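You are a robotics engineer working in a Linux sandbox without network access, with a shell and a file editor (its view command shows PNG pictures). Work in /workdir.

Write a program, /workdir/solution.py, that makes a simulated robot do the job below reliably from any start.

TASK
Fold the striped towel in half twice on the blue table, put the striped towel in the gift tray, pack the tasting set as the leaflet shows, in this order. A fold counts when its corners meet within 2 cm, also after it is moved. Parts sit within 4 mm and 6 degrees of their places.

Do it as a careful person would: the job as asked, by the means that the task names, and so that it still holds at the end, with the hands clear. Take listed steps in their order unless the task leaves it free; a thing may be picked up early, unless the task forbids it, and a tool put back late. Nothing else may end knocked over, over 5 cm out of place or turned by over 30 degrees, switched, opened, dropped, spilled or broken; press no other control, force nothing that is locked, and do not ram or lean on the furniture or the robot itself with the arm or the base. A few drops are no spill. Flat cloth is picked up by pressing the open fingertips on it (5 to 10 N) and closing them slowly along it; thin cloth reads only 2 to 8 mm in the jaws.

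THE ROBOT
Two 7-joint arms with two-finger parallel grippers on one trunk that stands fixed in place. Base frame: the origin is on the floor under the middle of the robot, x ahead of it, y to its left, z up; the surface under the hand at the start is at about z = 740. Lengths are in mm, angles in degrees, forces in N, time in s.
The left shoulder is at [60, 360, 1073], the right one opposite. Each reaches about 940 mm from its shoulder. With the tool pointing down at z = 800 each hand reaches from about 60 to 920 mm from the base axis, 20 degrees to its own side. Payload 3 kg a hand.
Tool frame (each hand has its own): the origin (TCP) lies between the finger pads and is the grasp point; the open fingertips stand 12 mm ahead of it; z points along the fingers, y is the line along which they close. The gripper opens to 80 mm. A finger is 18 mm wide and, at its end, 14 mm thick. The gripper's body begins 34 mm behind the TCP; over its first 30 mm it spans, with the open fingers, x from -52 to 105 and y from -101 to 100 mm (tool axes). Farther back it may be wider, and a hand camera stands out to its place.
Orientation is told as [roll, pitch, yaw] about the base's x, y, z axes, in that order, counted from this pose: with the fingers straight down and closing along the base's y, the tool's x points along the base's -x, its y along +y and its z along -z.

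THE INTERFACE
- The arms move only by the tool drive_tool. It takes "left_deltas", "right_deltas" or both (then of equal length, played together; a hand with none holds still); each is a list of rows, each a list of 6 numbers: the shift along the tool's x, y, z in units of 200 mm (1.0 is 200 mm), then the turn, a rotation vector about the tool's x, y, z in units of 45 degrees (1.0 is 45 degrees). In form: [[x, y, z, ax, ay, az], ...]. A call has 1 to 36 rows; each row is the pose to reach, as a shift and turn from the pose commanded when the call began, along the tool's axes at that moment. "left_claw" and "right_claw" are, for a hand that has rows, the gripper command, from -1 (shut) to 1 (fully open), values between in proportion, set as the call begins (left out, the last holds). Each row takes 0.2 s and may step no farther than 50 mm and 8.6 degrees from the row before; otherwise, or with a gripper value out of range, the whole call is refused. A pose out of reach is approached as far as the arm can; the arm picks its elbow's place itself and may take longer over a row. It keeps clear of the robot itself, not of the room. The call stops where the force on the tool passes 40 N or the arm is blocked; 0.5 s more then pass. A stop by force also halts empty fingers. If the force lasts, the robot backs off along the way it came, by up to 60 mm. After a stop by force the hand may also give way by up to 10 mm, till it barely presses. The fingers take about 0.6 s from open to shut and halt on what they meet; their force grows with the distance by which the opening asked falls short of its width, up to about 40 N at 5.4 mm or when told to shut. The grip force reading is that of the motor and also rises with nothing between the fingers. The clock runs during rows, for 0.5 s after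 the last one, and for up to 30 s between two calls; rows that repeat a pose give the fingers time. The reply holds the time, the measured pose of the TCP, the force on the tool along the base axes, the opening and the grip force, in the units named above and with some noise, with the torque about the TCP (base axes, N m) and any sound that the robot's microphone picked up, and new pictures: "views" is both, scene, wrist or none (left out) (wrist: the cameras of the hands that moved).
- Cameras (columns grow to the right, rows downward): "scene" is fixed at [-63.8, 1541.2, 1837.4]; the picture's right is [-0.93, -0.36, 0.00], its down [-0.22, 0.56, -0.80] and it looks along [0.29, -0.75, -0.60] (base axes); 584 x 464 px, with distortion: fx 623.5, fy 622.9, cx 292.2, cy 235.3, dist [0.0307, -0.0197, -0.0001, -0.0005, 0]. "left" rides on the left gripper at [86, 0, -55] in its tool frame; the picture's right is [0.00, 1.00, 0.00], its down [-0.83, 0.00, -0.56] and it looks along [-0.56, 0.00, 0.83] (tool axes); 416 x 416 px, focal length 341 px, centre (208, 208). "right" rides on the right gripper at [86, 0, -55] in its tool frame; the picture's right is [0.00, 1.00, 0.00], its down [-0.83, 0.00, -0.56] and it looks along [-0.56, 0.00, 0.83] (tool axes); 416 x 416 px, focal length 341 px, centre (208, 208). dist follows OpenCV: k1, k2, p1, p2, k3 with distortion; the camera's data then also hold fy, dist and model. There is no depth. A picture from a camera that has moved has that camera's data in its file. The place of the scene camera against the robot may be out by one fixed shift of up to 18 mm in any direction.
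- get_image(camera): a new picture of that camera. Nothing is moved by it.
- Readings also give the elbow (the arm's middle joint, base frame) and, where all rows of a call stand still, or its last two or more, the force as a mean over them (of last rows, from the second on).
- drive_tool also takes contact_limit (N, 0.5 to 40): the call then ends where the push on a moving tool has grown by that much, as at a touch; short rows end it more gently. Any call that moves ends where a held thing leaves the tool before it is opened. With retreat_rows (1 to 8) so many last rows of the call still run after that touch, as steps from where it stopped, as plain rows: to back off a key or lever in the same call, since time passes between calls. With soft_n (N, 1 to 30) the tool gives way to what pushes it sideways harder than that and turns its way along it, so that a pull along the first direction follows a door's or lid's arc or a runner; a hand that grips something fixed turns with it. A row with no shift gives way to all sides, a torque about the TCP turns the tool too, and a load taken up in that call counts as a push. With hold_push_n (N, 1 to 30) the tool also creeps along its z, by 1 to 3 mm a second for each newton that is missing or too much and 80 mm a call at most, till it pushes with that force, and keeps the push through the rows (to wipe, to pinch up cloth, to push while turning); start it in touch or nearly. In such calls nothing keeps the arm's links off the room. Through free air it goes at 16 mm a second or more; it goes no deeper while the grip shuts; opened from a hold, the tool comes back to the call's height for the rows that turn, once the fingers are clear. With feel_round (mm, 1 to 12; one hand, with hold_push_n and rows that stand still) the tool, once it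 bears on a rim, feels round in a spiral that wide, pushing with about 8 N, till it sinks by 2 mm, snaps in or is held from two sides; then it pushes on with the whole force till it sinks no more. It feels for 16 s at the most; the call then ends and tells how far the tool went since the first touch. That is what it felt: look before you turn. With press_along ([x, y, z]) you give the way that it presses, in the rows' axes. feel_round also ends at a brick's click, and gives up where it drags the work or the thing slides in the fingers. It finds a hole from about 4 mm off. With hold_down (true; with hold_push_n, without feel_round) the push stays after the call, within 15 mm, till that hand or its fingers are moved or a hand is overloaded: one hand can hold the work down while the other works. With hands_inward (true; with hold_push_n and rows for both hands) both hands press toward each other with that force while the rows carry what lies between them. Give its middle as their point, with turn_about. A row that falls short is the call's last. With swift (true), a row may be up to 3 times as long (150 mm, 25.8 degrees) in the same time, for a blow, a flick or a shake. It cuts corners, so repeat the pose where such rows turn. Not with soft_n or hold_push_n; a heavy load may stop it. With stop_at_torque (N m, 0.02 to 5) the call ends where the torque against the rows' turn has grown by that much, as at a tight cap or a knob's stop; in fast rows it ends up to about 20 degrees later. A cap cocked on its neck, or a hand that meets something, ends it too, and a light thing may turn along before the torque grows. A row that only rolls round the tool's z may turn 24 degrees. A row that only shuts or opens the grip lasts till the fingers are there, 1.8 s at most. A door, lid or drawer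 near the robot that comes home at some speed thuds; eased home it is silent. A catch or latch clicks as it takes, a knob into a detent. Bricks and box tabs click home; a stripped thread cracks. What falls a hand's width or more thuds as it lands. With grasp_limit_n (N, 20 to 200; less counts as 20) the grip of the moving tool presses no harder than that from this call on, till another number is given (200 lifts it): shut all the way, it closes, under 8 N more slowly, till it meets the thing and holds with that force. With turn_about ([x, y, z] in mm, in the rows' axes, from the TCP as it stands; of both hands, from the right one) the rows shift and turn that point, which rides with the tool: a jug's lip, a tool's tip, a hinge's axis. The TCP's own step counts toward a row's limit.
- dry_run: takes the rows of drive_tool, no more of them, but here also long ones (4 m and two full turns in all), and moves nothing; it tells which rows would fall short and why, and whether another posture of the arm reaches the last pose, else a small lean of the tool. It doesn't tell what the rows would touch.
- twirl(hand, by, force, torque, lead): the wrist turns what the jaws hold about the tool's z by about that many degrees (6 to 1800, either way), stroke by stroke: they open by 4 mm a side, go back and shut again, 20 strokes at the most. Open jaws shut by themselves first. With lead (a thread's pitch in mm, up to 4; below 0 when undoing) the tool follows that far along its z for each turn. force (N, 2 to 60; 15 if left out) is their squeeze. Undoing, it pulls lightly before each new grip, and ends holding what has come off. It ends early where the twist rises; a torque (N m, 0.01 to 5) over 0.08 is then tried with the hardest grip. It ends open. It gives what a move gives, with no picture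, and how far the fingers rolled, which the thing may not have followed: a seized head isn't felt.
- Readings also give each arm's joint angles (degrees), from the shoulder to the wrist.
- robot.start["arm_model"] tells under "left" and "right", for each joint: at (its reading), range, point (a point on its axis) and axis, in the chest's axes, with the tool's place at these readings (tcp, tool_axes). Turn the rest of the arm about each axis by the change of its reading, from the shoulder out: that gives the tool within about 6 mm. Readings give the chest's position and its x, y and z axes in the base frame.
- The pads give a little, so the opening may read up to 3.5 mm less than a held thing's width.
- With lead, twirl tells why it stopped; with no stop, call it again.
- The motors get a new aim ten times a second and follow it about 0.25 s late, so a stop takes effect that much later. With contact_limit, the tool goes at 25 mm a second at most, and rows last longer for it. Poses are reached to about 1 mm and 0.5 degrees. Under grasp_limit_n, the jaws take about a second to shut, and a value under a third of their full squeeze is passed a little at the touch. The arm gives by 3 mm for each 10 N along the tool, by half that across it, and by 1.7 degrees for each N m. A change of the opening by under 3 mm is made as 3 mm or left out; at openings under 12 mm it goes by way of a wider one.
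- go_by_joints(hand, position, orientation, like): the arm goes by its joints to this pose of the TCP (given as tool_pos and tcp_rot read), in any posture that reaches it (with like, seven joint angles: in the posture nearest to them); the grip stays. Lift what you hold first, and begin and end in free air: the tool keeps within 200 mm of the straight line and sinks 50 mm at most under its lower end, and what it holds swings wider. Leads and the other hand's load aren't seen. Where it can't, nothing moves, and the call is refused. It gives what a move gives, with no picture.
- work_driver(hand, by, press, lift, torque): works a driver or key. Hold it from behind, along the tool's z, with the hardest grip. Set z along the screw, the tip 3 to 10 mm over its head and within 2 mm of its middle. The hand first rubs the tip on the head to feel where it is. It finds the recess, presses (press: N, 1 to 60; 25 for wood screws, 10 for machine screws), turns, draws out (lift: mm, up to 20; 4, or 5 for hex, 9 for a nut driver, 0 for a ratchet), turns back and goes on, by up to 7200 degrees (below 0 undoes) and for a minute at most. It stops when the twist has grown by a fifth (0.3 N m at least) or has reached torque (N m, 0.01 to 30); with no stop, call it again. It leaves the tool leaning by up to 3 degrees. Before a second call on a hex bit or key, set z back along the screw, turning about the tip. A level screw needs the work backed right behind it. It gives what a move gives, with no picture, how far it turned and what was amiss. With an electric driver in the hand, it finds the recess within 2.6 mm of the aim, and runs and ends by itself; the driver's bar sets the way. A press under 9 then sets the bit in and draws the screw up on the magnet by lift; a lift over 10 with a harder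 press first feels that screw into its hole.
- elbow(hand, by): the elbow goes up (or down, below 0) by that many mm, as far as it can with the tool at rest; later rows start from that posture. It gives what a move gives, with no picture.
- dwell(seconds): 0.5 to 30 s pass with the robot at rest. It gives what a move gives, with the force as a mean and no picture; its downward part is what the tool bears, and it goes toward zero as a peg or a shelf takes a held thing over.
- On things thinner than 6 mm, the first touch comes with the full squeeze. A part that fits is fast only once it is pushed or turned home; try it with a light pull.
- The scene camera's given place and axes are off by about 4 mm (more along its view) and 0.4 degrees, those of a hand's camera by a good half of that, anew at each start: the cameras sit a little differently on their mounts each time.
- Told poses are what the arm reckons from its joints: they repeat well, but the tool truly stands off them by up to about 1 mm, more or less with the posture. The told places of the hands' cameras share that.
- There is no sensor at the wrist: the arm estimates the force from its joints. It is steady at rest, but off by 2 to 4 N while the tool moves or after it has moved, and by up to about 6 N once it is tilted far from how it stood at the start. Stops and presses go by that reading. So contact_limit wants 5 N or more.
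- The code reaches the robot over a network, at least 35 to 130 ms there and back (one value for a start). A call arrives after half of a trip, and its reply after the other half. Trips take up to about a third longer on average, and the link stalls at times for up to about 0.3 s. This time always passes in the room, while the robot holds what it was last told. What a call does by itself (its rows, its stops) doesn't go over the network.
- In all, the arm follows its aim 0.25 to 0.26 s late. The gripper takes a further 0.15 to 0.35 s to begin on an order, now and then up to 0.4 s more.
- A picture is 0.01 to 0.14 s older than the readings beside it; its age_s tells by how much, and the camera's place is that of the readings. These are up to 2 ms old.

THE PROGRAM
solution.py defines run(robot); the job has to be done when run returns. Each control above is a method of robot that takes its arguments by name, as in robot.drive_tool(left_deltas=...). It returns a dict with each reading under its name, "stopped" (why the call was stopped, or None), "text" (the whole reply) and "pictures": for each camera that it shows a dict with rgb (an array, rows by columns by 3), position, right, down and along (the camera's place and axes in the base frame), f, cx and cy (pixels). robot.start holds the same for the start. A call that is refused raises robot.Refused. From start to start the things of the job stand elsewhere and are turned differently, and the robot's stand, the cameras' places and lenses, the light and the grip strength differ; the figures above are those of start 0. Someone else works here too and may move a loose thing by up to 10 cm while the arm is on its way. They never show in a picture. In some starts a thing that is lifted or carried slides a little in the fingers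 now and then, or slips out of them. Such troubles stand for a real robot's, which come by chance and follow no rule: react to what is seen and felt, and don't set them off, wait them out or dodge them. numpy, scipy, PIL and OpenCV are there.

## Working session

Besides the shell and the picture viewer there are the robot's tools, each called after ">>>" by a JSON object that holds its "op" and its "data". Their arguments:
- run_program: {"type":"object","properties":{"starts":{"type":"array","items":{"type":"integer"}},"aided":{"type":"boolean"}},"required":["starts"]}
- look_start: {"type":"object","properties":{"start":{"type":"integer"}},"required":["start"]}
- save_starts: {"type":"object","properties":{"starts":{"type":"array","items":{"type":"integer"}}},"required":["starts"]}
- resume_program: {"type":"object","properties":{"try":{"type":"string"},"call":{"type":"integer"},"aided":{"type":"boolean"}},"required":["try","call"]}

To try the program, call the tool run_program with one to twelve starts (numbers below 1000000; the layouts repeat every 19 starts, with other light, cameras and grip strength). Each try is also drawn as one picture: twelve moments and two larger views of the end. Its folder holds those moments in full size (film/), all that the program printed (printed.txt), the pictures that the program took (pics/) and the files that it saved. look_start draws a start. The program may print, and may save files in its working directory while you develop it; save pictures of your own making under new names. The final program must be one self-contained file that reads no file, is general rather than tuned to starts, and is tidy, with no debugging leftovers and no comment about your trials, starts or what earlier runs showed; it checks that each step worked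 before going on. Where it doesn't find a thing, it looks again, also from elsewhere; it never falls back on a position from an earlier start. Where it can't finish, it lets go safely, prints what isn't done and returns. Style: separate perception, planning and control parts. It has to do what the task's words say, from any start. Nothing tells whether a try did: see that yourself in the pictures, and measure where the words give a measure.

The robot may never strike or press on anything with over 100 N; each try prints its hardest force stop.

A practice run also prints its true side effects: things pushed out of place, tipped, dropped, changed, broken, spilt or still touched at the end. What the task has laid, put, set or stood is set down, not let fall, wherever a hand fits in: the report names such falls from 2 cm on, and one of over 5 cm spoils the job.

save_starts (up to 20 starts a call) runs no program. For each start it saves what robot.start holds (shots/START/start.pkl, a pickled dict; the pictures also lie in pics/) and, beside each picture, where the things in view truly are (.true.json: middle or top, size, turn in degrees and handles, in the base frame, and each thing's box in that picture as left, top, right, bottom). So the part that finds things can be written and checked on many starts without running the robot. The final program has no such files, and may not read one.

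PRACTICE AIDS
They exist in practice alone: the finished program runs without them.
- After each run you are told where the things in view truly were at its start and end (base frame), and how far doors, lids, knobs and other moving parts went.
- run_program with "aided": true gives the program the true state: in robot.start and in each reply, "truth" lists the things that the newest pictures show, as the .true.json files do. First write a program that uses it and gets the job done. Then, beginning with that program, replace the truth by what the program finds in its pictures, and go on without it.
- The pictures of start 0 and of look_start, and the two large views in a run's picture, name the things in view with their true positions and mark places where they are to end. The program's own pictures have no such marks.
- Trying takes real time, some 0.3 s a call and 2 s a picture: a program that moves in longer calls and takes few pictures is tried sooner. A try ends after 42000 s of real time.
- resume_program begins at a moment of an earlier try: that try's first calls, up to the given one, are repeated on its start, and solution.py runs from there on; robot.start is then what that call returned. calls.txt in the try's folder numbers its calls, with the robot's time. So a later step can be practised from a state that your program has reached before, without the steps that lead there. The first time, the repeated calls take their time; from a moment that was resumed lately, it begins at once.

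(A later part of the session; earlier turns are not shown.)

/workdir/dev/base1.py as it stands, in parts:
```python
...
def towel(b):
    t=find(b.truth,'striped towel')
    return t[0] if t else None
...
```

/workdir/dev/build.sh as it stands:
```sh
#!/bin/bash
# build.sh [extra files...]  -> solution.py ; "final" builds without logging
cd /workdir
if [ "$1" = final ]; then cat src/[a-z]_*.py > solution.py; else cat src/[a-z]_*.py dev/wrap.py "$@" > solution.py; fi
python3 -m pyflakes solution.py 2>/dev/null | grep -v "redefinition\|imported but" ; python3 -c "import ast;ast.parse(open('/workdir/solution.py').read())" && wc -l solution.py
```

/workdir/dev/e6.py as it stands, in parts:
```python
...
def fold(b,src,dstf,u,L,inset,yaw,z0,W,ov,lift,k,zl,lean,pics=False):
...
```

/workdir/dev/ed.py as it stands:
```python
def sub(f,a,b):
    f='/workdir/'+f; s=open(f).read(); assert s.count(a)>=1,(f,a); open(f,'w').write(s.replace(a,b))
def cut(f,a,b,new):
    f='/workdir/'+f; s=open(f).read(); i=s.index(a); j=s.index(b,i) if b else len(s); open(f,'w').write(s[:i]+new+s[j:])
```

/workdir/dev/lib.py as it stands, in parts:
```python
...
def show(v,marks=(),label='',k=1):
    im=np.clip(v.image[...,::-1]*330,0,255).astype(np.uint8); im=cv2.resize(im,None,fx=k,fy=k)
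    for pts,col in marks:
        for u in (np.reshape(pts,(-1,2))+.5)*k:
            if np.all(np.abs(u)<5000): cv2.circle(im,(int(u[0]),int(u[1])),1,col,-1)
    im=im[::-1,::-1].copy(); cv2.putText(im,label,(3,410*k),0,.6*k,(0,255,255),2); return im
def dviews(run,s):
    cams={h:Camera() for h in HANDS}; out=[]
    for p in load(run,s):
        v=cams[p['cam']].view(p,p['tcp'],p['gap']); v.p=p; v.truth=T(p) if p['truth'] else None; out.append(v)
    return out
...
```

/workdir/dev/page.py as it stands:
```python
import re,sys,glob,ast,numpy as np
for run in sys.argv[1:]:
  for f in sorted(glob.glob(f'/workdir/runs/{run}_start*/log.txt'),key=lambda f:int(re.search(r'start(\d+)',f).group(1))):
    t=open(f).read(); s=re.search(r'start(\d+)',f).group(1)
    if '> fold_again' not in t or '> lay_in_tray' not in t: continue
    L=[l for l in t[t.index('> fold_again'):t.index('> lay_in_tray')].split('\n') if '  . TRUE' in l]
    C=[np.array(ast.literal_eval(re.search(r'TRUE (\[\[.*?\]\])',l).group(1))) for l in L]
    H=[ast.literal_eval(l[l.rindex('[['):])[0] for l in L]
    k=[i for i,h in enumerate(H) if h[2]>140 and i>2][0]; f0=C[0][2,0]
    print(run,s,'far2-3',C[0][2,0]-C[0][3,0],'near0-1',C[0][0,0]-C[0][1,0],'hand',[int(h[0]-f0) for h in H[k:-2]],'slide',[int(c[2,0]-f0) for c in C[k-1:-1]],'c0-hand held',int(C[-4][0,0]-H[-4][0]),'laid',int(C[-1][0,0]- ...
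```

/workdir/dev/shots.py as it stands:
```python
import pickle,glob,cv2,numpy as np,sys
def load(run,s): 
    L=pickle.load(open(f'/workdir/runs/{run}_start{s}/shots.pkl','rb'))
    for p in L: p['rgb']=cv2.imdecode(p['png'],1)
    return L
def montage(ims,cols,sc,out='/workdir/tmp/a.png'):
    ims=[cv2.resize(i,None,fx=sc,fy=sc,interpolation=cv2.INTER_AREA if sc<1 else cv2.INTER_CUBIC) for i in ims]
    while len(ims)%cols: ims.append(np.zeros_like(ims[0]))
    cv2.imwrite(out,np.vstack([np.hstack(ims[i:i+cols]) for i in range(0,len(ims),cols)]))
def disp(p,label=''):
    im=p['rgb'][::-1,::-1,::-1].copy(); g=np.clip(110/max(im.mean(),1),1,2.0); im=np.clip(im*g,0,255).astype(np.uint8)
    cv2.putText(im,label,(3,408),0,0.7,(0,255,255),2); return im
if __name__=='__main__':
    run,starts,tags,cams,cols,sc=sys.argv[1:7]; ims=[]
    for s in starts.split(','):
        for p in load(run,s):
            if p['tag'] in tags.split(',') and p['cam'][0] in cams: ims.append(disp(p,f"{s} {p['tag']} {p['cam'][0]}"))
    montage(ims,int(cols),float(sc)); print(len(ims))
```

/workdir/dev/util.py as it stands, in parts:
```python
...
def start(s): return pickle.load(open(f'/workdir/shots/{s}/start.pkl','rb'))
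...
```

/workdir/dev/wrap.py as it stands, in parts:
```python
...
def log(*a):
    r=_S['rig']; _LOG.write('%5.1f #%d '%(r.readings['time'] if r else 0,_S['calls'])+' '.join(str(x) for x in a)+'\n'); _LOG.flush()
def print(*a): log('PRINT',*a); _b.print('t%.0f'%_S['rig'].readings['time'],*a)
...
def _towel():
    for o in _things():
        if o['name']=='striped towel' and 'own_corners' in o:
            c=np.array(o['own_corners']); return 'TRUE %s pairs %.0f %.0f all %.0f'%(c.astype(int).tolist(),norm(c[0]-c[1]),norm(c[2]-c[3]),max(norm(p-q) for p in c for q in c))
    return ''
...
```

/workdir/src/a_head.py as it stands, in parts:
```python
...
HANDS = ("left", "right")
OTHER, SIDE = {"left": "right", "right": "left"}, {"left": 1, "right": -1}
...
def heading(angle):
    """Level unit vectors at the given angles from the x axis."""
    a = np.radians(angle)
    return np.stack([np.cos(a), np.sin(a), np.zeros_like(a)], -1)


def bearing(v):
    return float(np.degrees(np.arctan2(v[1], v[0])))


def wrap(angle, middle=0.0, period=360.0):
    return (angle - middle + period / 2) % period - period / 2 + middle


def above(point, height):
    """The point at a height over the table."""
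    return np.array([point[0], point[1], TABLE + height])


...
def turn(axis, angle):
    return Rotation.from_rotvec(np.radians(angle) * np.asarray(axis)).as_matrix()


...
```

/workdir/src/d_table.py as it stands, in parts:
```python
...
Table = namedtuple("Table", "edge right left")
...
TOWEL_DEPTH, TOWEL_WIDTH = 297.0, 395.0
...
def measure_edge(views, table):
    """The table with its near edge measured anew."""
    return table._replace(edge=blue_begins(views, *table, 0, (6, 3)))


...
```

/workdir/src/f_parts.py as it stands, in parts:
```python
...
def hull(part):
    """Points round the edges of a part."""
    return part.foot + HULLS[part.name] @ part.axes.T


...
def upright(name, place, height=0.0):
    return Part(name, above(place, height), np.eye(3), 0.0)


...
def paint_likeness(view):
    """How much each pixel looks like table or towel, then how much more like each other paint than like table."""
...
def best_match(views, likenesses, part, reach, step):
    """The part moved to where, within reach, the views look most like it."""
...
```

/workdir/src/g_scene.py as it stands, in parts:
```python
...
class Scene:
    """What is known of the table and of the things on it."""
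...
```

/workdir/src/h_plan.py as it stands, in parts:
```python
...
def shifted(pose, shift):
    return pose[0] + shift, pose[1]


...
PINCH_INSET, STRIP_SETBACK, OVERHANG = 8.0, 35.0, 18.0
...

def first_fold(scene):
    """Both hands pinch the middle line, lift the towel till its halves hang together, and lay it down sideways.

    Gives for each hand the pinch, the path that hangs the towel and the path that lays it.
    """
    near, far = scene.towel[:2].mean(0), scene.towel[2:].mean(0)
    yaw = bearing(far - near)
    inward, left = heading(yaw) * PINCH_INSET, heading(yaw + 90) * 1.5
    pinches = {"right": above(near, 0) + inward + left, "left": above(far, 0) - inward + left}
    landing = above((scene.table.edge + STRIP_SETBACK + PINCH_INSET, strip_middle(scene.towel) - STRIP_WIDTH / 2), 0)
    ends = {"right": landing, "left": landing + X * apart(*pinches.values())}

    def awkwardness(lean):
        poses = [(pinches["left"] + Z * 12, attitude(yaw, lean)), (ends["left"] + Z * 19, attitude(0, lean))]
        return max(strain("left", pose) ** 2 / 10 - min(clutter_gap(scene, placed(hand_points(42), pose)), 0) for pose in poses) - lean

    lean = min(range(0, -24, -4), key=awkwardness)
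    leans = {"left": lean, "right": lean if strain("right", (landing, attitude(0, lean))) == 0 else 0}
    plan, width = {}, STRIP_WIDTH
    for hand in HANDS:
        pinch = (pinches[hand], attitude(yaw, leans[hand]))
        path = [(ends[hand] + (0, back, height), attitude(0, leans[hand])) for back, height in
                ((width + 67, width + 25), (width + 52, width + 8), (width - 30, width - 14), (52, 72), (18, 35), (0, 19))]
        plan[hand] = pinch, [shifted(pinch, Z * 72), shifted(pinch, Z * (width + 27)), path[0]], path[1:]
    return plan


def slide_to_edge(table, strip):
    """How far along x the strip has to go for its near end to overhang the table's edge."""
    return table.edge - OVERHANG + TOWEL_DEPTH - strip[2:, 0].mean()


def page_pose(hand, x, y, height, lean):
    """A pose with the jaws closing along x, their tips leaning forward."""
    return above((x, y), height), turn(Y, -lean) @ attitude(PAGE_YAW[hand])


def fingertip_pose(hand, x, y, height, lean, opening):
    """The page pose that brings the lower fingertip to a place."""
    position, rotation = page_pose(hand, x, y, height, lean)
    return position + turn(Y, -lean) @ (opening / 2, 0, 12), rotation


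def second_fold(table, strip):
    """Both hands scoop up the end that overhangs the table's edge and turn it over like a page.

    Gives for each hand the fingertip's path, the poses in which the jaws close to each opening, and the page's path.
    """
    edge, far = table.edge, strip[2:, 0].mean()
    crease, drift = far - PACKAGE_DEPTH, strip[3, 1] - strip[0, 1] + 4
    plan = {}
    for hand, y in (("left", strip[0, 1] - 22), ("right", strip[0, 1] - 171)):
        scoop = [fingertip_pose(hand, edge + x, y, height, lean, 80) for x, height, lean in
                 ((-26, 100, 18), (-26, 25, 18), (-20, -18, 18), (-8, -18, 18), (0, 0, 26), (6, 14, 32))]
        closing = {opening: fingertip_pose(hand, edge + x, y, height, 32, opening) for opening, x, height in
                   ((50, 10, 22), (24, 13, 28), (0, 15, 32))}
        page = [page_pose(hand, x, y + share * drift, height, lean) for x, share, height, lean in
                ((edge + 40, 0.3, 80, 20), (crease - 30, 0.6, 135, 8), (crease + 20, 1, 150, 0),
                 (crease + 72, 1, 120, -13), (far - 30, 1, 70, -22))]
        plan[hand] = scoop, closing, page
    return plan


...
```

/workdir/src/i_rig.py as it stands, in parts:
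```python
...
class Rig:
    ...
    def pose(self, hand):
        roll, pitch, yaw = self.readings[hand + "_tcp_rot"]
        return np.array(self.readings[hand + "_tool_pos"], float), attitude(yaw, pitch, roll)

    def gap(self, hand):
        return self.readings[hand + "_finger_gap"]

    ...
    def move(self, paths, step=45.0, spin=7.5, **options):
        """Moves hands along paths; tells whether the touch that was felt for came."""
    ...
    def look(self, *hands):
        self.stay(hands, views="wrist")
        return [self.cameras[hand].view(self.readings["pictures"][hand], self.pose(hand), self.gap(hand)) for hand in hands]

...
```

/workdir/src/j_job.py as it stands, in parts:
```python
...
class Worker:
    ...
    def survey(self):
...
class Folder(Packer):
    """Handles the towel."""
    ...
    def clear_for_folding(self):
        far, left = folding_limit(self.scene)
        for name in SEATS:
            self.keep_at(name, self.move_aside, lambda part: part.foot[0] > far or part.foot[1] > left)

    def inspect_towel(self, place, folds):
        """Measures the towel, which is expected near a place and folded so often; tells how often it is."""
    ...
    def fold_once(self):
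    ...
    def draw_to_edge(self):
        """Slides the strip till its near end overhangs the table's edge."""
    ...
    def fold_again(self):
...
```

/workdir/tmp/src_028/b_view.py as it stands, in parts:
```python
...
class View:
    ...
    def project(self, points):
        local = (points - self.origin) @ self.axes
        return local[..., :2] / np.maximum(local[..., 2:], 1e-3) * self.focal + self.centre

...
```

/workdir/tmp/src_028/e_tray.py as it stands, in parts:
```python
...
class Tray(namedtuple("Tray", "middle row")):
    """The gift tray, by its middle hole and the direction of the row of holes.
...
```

View /workdir/tmp/a.png

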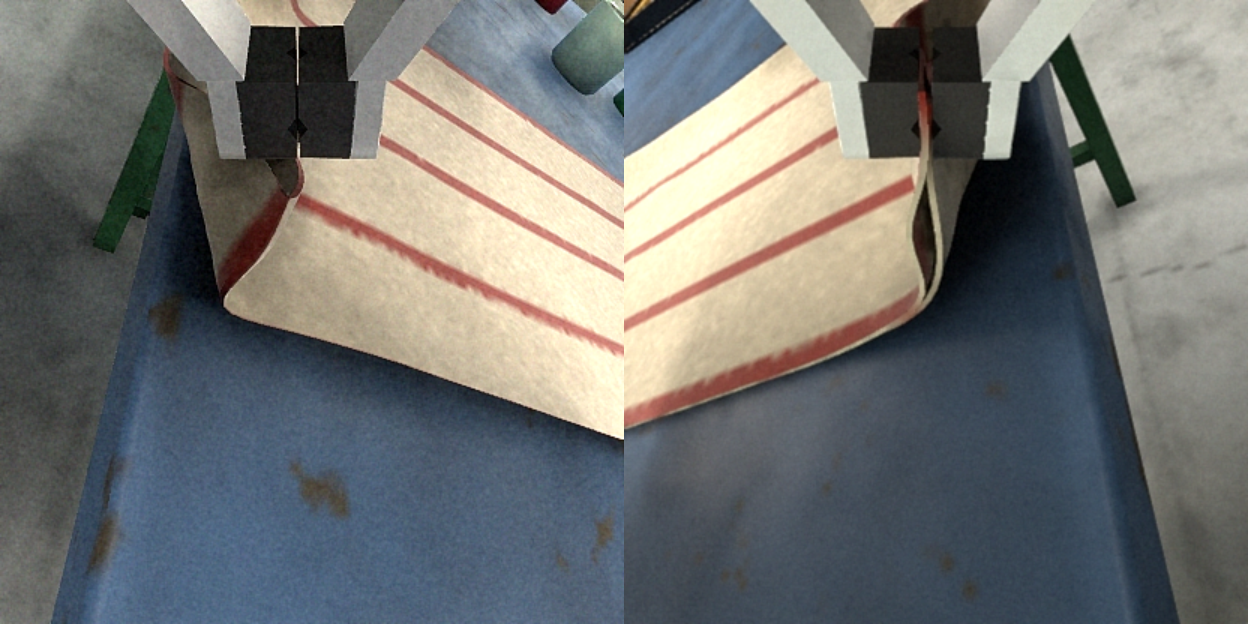

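```bash
cd /workdir && for r in 032_start137 028_start4 032_start139 032_start138; do echo == $r; grep "find_cloth\|pinch (" runs/$r/log.txt | cut -c1-230 | head -n 6; done; grep -h "feel\|> insert" runs/024_start*/log.txt runs/032_start*/log.txt | awk '/> insert/{if(n>1)print n, last; n=0; f=1; next} f&&/feel/{n++; last=$0}' | head -0; python3 - <<'E'
import re,glob,collections
cnt=collections.defaultdict(list)
for f in sorted(glob.glob('/workdir/runs/0[23][0-9]_start*/log.txt')):
    L=open(f).read().split('\n'); cur=None
    for l in L:
        if '> insert' in l: cur=[]; name=None
        elif cur is not None and 'measure_held' in l: name=re.search(r'measure_held (.*?) \[',l).group(1); cur.append(l)
        elif cur is not None and (' pack ' in l or 'PRINT' in l or '> pick' in l):
            if cur: cnt[name].append((len(cur),f.split('/')[3]))
            cur=None
for n,v in cnt.items(): print(n,len(v),[x for x in v if x[0]>1])
E
```

```text
== 032_start137
  2.5 #2   find_cloth False 
  5.2 #4   find_cloth [[345.2, 119.2], [364.4, -269.1], [664.9, -255.2], [644.5, 135.6]] sides [300.3 390. ] TRUE [[346, 121, 741], [368, -273, 742], [664, -257, 741], [643, 136, 744]] pairs 395 394 all 494 
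 72.2 #41   find_cloth [[347.4, 129.3], [368.3, -263.6], [666.5, -249.8], [646.7, 133.1]] sides [299.  388.4] TRUE [[347, 128, 741], [371, -267, 742], [666, -251, 741], [638, 134, 741]] pairs 396 386 all 495 
 81.9 #46   pinch ('right', 2.6, [32, 24, 7, 147, -19, 8, 56]) 
 89.9 #50   pinch ('left', 2.6, [32, 56, 3, 80, -4, 43, 39]) 
107.9 #57   find_cloth [[371.5, 64.9], [375.6, -133.7], [671.3, -134.4], [673.4, 57.9]] sides [298.8 195.4] TRUE [[372, 61, 743], [378, 58, 741], [675, 57, 742], [668, 58, 742]] pairs 7 7 all 303 
== 028_start4
  2.6 #2   find_cloth False 
  5.4 #4   find_cloth [[340.3, 118.2], [361.1, -269.4], [658.4, -254.7], [646.9, 137.4]] sides [302.5 390.3] TRUE [[346, 121, 741], [368, -273, 742], [664, -257, 741], [643, 135, 744]] pairs 395 393 all 494 
 76.3 #41   find_cloth [[348.1, 129.4], [365.8, -264.4], [663.4, -250.2], [644.4, 131.2]] sides [297.1 388.1] TRUE [[348, 128, 741], [371, -267, 742], [667, -252, 741], [641, 130, 741]] pairs 396 383 all 496 
 85.9 #46   pinch ('right', 2.4, [35, 23, 5, 148, -16, 8, 54]) 
 94.1 #50   pinch ('left', 2.4, [36, 55, -1, 80, 2, 43, 35]) 
112.3 #57   find_cloth [[373.2, 64.4], [371.5, -133.5], [668.3, -137.9], [676.4, 56.8]] sides [300.1 196.4] TRUE [[373, 61, 743], [378, 58, 741], [676, 54, 742], [668, 56, 742]] pairs 6 8 all 303 
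== 032_start139
  2.9 #2   find_cloth [[407.0, 123.4], [395.2, -266.8], [694.0, -277.6], [705.0, 112.9]] sides [298.6 390.5] TRUE [[409, 124, 741], [396, -270, 742], [692, -281, 741], [706, 114, 741]] pairs 394 395 all 494 
 37.7 #20   find_cloth [[408.7, 122.3], [393.0, -266.0], [693.2, -277.4], [707.4, 112.2]] sides [299.6 389.2] TRUE [[409, 124, 741], [396, -270, 742], [692, -281, 741], [706, 114, 741]] pairs 394 395 all 494 
 47.7 #25   pinch ('right', 2.2, [26, 26, 9, 142, -21, 11, 57]) 
 56.4 #29   pinch ('left', 2.2, [36, 67, -1, 59, 2, 53, 32]) 
 74.1 #36   find_cloth [[372.8, 62.8], [374.9, -136.0], [671.5, -135.7], [672.1, 63.8]] sides [298.  199.2] TRUE [[373, 61, 743], [375, 58, 741], [672, 59, 741], [672, 62, 743]] pairs 4 4 all 299 
 87.8 #43   find_cloth [[342.0, 61.4], [342.0, -135.8], [621.3, -136.0], [621.6, 64.0]] sides [279.5 198.6] TRUE [[324, 61, 736], [326, 58, 734], [622, 59, 741], [622, 62, 743]] pairs 4 4 all 298 
== 032_start138
  2.9 #2   find_cloth [[321.7, 230.4], [329.1, -158.3], [628.4, -155.6], [620.9, 235.9]] sides [299.3 390.2] TRUE [[324, 233, 741], [329, -161, 742], [625, -158, 741], [620, 237, 741]] pairs 394 395 all 493 
 57.0 #27   find_cloth [[321.2, 229.8], [328.9, -157.7], [628.3, -154.7], [618.1, 240.6]] sides [298.2 391.5] TRUE [[322, 235, 741], [329, -161, 742], [625, -158, 741], [619, 240, 741]] pairs 396 398 all 496 
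 68.0 #32   pinch ('right', 2.6, [49, 28, 4, 137, -9, 14, 61]) 
 76.6 #36   pinch ('left', 2.3, [23, 44, 5, 104, -7, 32, 35]) 
 94.0 #43   find_cloth [[276.2, 113.7], [280.2, -84.0], [576.6, -84.2], [575.3, 116.3]] sides [297.8 199.1] TRUE [[277, 114, 743], [279, 110, 741], [576, 111, 741], [576, 114, 743]] pairs 5 4 all 299 
108.1 #50   find_cloth [[240.0, 112.1], [240.0, -84.5], [524.0, -84.9], [522.0, 115.9]] sides [283.  198.7] TRUE [[224, 113, 737], [227, 110, 735], [523, 111, 741], [522, 114, 743]] pairs 5 4 all 299 
green caddy 21 []
red caddy 18 []
cup 17 []
green lid 18 [(2, '024_start7'), (2, '024_start8'), (3, '032_start136'), (6, '032_start137'), (5, '032_start137')]
red lid 17 [(3, '024_start12'), (2, '024_start7')]
infuser 17 []
cup lid 16 []
```

```bash
cd /workdir && cat > dev/v3.py <<'E'
exec(open('/workdir/dev/lib.py').read())
V=[v for v in dviews('032',139) if v.p['time']>250]
print([(v.p['call'],v.p['cam']) for v in V])
V=V[-4:]
ims=[show(v,[(v.project(hull(upright('red caddy',(599,-469),9))),(0,255,0))],str(v.p['call'])) for v in V]
cv2.imwrite('/workdir/tmp/a.png',np.hstack(ims))
for k in (0,2):
    vs=V[k:k+2]; lk=[paint_likeness(v) for v in vs]
    for h in (9,13): print(best_match(vs,lk,upright('red caddy',(599,-469),h),6,1.5)[1::2],[round(best_match([v],[l],upright('red caddy',(599,-469),h),6,1.5).score,2) for v,l in zip(vs,lk)])
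E
python3 dev/v3.py
```

```text
[(129, 'right'), (131, 'right'), (133, 'left'), (135, 'left'), (137, 'left'), (139, 'left'), (142, 'left'), (144, 'left'), (146, 'right'), (148, 'right'), (150, 'right'), (152, 'right')]
(array([ 599. , -467.5,  749. ]), np.float64(0.38247798036912156)) [np.float64(0.38), np.float64(0.39)]
(array([ 597.5, -467.5,  753. ]), np.float64(0.3810638939080633)) [np.float64(0.38), np.float64(0.38)]
(array([ 599., -469.,  749.]), np.float64(0.40569428551593806)) [np.float64(0.38), np.float64(0.45)]
(array([ 600.5, -469. ,  753. ]), np.float64(0.4064072745206398)) [np.float64(0.38), np.float64(0.45)]
```

View /workdir/tmp/a.png

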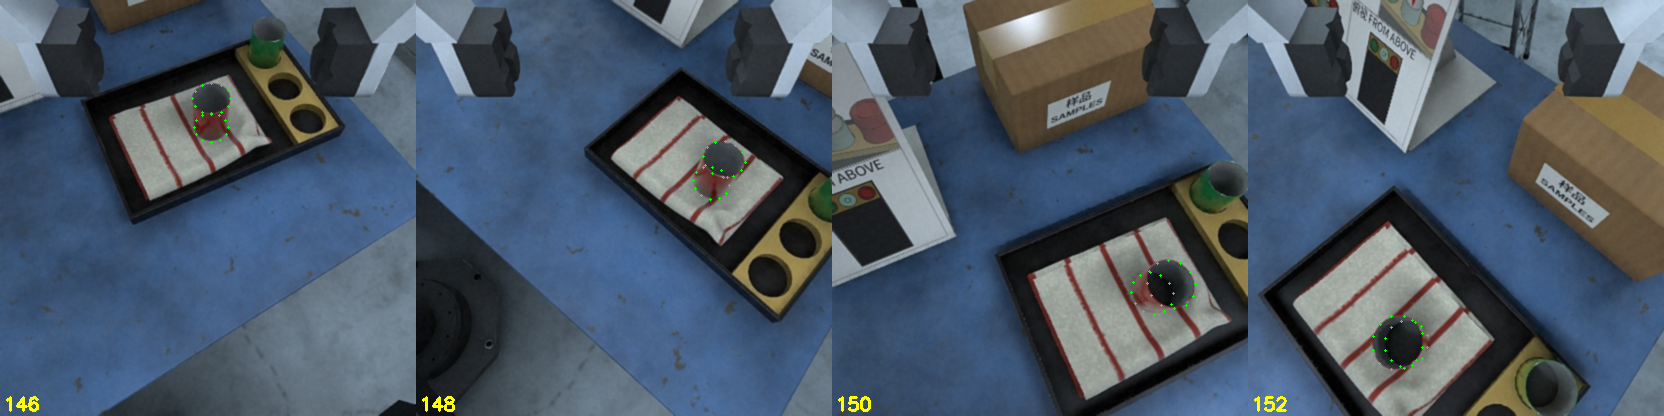

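```bash
cd /workdir && python3 - <<'E'
exec(open('dev/ed.py').read())
# robust middle line, slight skew against the shift of the layers in the second fold
cut('src/h_plan.py','def first_fold(scene):','    landing = above(','''def middle_line(towel):
    """The direction and the ends of the open towel's middle line, whether or not a corner is crumpled."""
    yaw = np.median([wrap(bearing(edge), 0, 90) for edge in np.roll(towel, -1, 0) - towel])
    along, across = (towel @ turn(Z, yaw)[:2, :2]).T
    middle = np.median(across - np.array([1, -1, -1, 1]) * (TOWEL_WIDTH / 2 - 2))
    return yaw, [above(end.mean() * heading(yaw) + middle * heading(yaw + 90), 0) for end in (along[:2], along[2:])]


def first_fold(scene):
    """Both hands pinch the middle line, lift the towel till its halves hang together, and lay it down sideways.

    The fold is skewed a little, against the way in which the two layers shift in the second fold.
    Gives for each hand the pinch, the path that hangs the towel and the path that lays it.
    """
    yaw, (near, far) = middle_line(scene.towel)
    inward = heading(yaw) * PINCH_INSET
    pinches = {"right": near + inward, "left": far - inward + heading(yaw + 90) * 2.8}
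''')
sub('src/h_plan.py','''    for hand, y in (("left", strip[0, 1] - 22), ("right", strip[0, 1] - 171)):''','''    for hand, y, rise in (("left", strip[0, 1] - 22, 17), ("right", strip[0, 1] - 171, 10)):''')
sub('src/h_plan.py','''        closing = {opening: fingertip_pose(hand, edge + x, y, height, 32, opening) for opening, x, height in
                   ((50, 10, 22), (24, 13, 28), (0, 15, 32))}''','''        closing = {opening: fingertip_pose(hand, edge + 6 + 9 * share, y, 14 + rise * share, 32, opening)
                   for opening, share in ((50, 0.45), (24, 0.78), (0, 1))}''')
E
cat > dev/x_page.py <<'E'
KNOWN={174.6:([[240.0, 62.2], [240.0, -137.1], [522.5, -139.4], [519.3, 63.9]],241.2),108.3:([[291.0, 60.8], [291.0, -137.3], [570.3, -137.6], [573.4, 64.5]],291.3),87.8:([[342.0, 61.4], [342.0, -135.8], [621.3, -136.0], [621.6, 64.0]],342)}
def _run(robot):
    w=Folder(robot); rig=w.rig; t=min(KNOWN,key=lambda k:abs(k-robot.start['time'])); strip=np.array(KNOWN[t][0])
    views=rig.look(*HANDS); tab=measure_edge(views,Table(KNOWN[t][1],-700,400)); log(tab)
    w.scene=Scene(views,tab,Tray(np.array([500,-700.]),0),strip); w.scene.clutter[:]=500
    e=w.fold_again(); w.inspect_towel(*e); log('> lay_in_tray')
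E
dev/build.sh dev/x_page.py
```

```text
1797 solution.py
```

>>> {"op": "resume_program", "data": {"try": "032_start136", "call": 55, "aided": true}}

```text
start 136: the program ran to its end; ended at 145 s after 17 calls; force stops 0; side effects: none; picture: runs/035_start136/film.png
truly, at the start (base frame, mm): striped towel middle [510.0, -90.0, 741.0], its own corners [[361.0, 106.0, 741.0], [363.0, -288.0, 742.0], [660.0, -287.0, 741.0], [658.0, 108.0, 741.0]], 98% lying open; blue table top [640.0, -90.0, 740.0], turned -90.0 degrees; gift tray top [531.0, -505.0, 745.0], turned -107.0 degrees; gift tray middle [563.0, -515.0, 752.0], turned -107.0 degrees; tea caddy middle [681.0, 223.0, 772.0], turned 96.0 degrees; tea caddy middle [605.0, 367.0, 772.0], turned 143.0 degrees; tasting cup middle [552.0, 183.0, 765.0], turned 32.0 degrees; cup infuser middle [382.0, 297.0, 760.0], turned 85.0 degrees; cup lid middle [706.0, 382.0, 752.0], turned 126.0 degrees; caddy lid middle [506.0, 289.0, 749.0], turned -94.0 degrees; caddy lid middle [466.0, 153.0, 749.0], turned -107.0 degrees
truly, at the end (base frame, mm): striped towel middle [509.0, -29.0, 744.0], its own corners [[588.0, 63.0, 744.0], [583.0, 64.0, 749.0], [586.0, 58.0, 741.0], [586.0, 60.0, 743.0]], 27% lying open; blue table top [640.0, -90.0, 740.0], turned -90.0 degrees; gift tray top [531.0, -505.0, 745.0], turned -107.0 degrees; gift tray middle [563.0, -515.0, 752.0], turned -107.0 degrees; tea caddy middle [681.0, 223.0, 772.0], turned 96.0 degrees; tea caddy middle [605.0, 367.0, 772.0], turned 143.0 degrees; tasting cup middle [582.0, 205.0, 765.0], turned 36.0 degrees; cup infuser middle [382.0, 297.0, 760.0], turned 85.0 degrees; cup lid middle [706.0, 382.0, 752.0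], turned 126.0 degrees; caddy lid middle [506.0, 289.0, 749.0], turned -94.0 degrees; caddy lid middle [438.0, 205.0, 749.0], turned -114.0 degrees
```

>>> {"op": "resume_program", "data": {"try": "032_start134", "call": 91, "aided": true}}

```text
start 134: the program ran to its end; ended at 209 s after 17 calls; force stops 0; side effects: none; picture: runs/036_start134/film.png
truly, at the start (base frame, mm): striped towel middle [460.0, -140.0, 741.0], its own corners [[311.0, 56.0, 741.0], [313.0, -338.0, 742.0], [610.0, -337.0, 741.0], [608.0, 58.0, 741.0]], 98% lying open; blue table top [590.0, -140.0, 740.0], turned -90.0 degrees; gift tray top [569.0, -482.0, 745.0], turned 96.0 degrees; gift tray middle [535.0, -485.0, 752.0], turned 96.0 degrees; tea caddy middle [594.0, 139.0, 772.0], turned -131.0 degrees; tea caddy middle [678.0, 169.0, 772.0], turned 79.0 degrees; tasting cup middle [502.0, 146.0, 765.0], turned 145.0 degrees; cup infuser middle [336.0, 120.0, 760.0], turned 87.0 degrees; cup lid middle [479.0, 307.0, 752.0], turned 155.0 degrees; caddy lid middle [410.0, 215.0, 749.0], turned -90.0 degrees; caddy lid middle [417.0, 137.0, 749.0], turned -88.0 degrees; leaflet middle [814.0, -119.0, 873.0], turned -91.0 degrees
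truly, at the end (base frame, mm): striped towel middle [457.0, -29.0, 744.0], its own corners [[533.0, 64.0, 744.0], [526.0, 66.0, 748.0], [535.0, 58.0, 741.0], [535.0, 61.0, 743.0]], 26% lying open; blue table top [590.0, -140.0, 740.0], turned -90.0 degrees; gift tray top [569.0, -482.0, 745.0], turned 96.0 degrees; gift tray middle [535.0, -485.0, 752.0], turned 96.0 degrees; tea caddy middle [582.0, 240.0, 772.0], turned -131.0 degrees; tea caddy middle [708.0, 239.0, 772.0], turned 85.0 degrees; tasting cup middle [601.0, 347.0, 765.0], turned 170.0 degrees; cup infuser middle [709.0, 383.0, 760.0], turned 130.0 degrees; cup lid middle [479.0, 307.0, 752.0], turned 155.0 degrees; caddy lid middle [410.0, 215.0, 749.0], turned -90.0 degrees; caddy lid middle [421.0, 402.0, 749.0], turned -69.0 degrees
truly, parts that move: gummed tape dispenser power switch turns from 0 (shut) to 70 (open) degrees: 70 at the start, 70 to 70 on the way, 70 at the end
```

```bash
cd /workdir && python3 dev/page.py 035 036; grep -h "find_cloth\|blue_b" runs/035_start136/log.txt runs/036_start134/log.txt | cut -c1-220; python3 - <<'E'
exec(open('/workdir/dev/lib.py').read())
rows=[]
for r,s in (('035',136),('036',134)):
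    L=load(r,s)[2:6]; print([(p['cam'],p['gap']) for p in L])
    rows.append(np.hstack([cv2.resize(np.clip(p['rgb'][::-1,::-1,::-1]*1.4,0,255).astype(np.uint8),None,fx=.8,fy=.8) for p in L]))
cv2.imwrite('/workdir/tmp/a.png',np.vstack(rows))
E
```

```text
035 136 far2-3 0 near0-1 -2 hand [-128, -29, -29, -4, -5] slide [1, 7, 7, 7, 15, 15, 15] c0-hand held 2 laid 21 16 | end [2, -3, 0, 0] [5, 6, 0, 2]
036 134 far2-3 0 near0-1 -2 hand [-130, -31, -32, -2, -2] slide [1, 10, 10, 10, 13, 13, 13] c0-hand held 0 laid 13 6 | end [-2, -9, 0, 0] [6, 8, 0, 3]
132.4 #11   blue_begins 577.4 from 577.8 TRUE [[544, 56, 813], [543, 55, 812], [578, 58, 741], [578, 61, 743]] pairs 2 4 all 80 
132.4 #11   blue_begins 583.7 from 577.8 TRUE [[544, 56, 813], [543, 55, 812], [578, 58, 741], [578, 61, 743]] pairs 2 4 all 80 
144.8 #17   find_cloth [[435.8, 73.4], [430.7, -127.6], [581.3, -140.8], [586.5, 67.5]] sides [151.  204.7] TRUE [[588, 63, 744], [583, 64, 749], [586, 58, 741], [586, 60, 743]] pairs 7 3 all 10 
196.8 #11   blue_begins 530.5 from 526.9 TRUE [[490, 59, 809], [489, 58, 808], [532, 56, 741], [532, 59, 743]] pairs 2 4 all 80 
196.8 #11   blue_begins 531.8 from 526.9 TRUE [[490, 59, 809], [489, 58, 808], [532, 56, 741], [532, 59, 743]] pairs 2 4 all 80 
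209.1 #17   find_cloth [[383.2, 73.8], [374.3, -128.3], [523.8, -140.8], [531.0, 68.0]] sides [149.  205.6] TRUE [[533, 64, 744], [526, 66, 748], [535, 58, 741], [535, 61, 743]] pairs 8 4 all 14 
[('right', 2.5), ('left', 2.5), ('right', 63.6), ('left', 63.6)]
[('right', 1.6), ('left', 2.6), ('right', 63.7), ('left', 63.6)]
```

View /workdir/tmp/a.png

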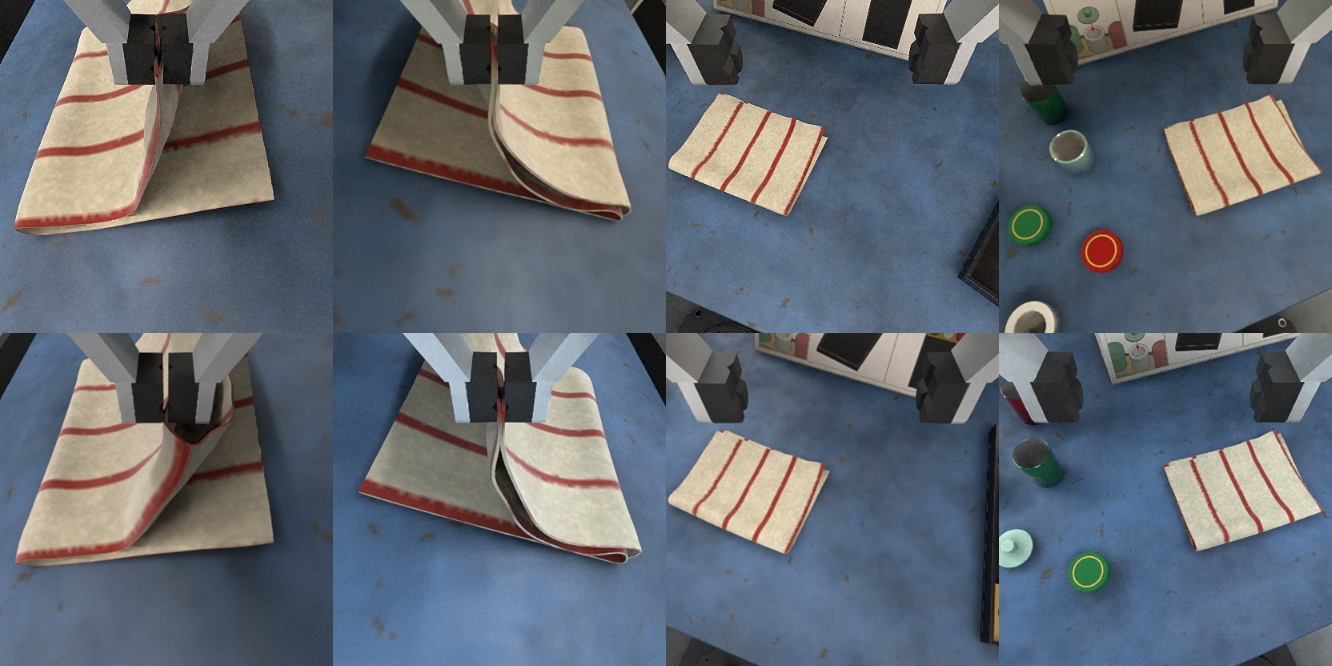

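```bash
cd /workdir && cat > dev/x_scoop.py <<'E'
VARS=[((22,31,32),(171,24,32)),((22,26,15),(171,18,15)),((22,26,32),(160,24,32)),((22,22,15),(160,18,15)),((22,31,20),(160,24,15)),((22,18,5),(171,14,5))]
def _run(robot):
    w=Folder(robot); rig=w.rig; k0=int(abs(robot.start['left_tool_pos'][0])*10)
    try:
        w.survey(); w.clear_for_folding(); w.inspect_towel(w.scene.towel.mean(0),0); e=w.fold_once()
        for k in range(6):
            k=(k+k0)%6
            for _ in range(3):
                if w.inspect_towel(*e)!=1: return
                if abs(slide_to_edge(w.scene.table,w.scene.towel))<5: break
                e=w.draw_to_edge()
            strip,edge=w.scene.towel,w.scene.table.edge; plan={}
            for hand,(off,h,lean) in zip(HANDS,VARS[k]):
                y=strip[0,1]-off
                scoop=[fingertip_pose(hand,edge+x,y,height,l,80) for x,height,l in ((-26,100,18),(-26,25,18),(-20,-18,18),(-8,-18,18),(0,0,26),(6,14,32))]
                closing={op:fingertip_pose(hand,edge+6+9*sh,y,14+(h-14)*sh,32+(lean-32)*min(1,sh*1.3),op) for op,sh in ((50,.45),(24,.78),(0,1))}
                plan[hand]=scoop,closing,[page_pose(hand,edge+30,y,70,20)]
            rig.move({hand: [shifted(scoop[0], (70, SIDE[hand] * 30, 50))] for hand, (scoop, _, _) in plan.items()}, jaws=80)
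            rig.move({hand: scoop[:2] for hand, (scoop, _, _) in plan.items()}, 25)
            rig.move({hand: scoop[2:3] for hand, (scoop, _, _) in plan.items()}, 12)
            rig.move({hand: scoop[3:] for hand, (scoop, _, _) in plan.items()}, 6, 3)
            for opening in plan["left"][1]:
                rig.move({hand: [rig.pose(hand), closing[opening]] for hand, (_, closing, _) in plan.items()}, 9, jaws=opening)
            g=rig.gap('left'),rig.gap('right')
            rig.move({hand: page for hand, (_, _, page) in plan.items()}, 20, views='wrist')
            log('VARIANT',k,'gaps',*g,rig.gap('left'),rig.gap('right'),'slide %.1f'%slide_to_edge(w.scene.table,strip),_towel(),rig.pose('left')[0])
            rig.move({hand: [closing[0]] for hand, (_, closing, _) in plan.items()}, 20)
            rig.move({hand: scoop[:0:-1] for hand, (scoop, _, _) in plan.items()}, 12, jaws=80)
            rig.move({hand: [scoop[0],shifted(scoop[0], (70, SIDE[hand] * 90, 70))] for hand, (scoop, _, _) in plan.items()})
    except Trouble as t: print(t)
E
dev/build.sh dev/x_scoop.py
```

```text
1821 solution.py
```

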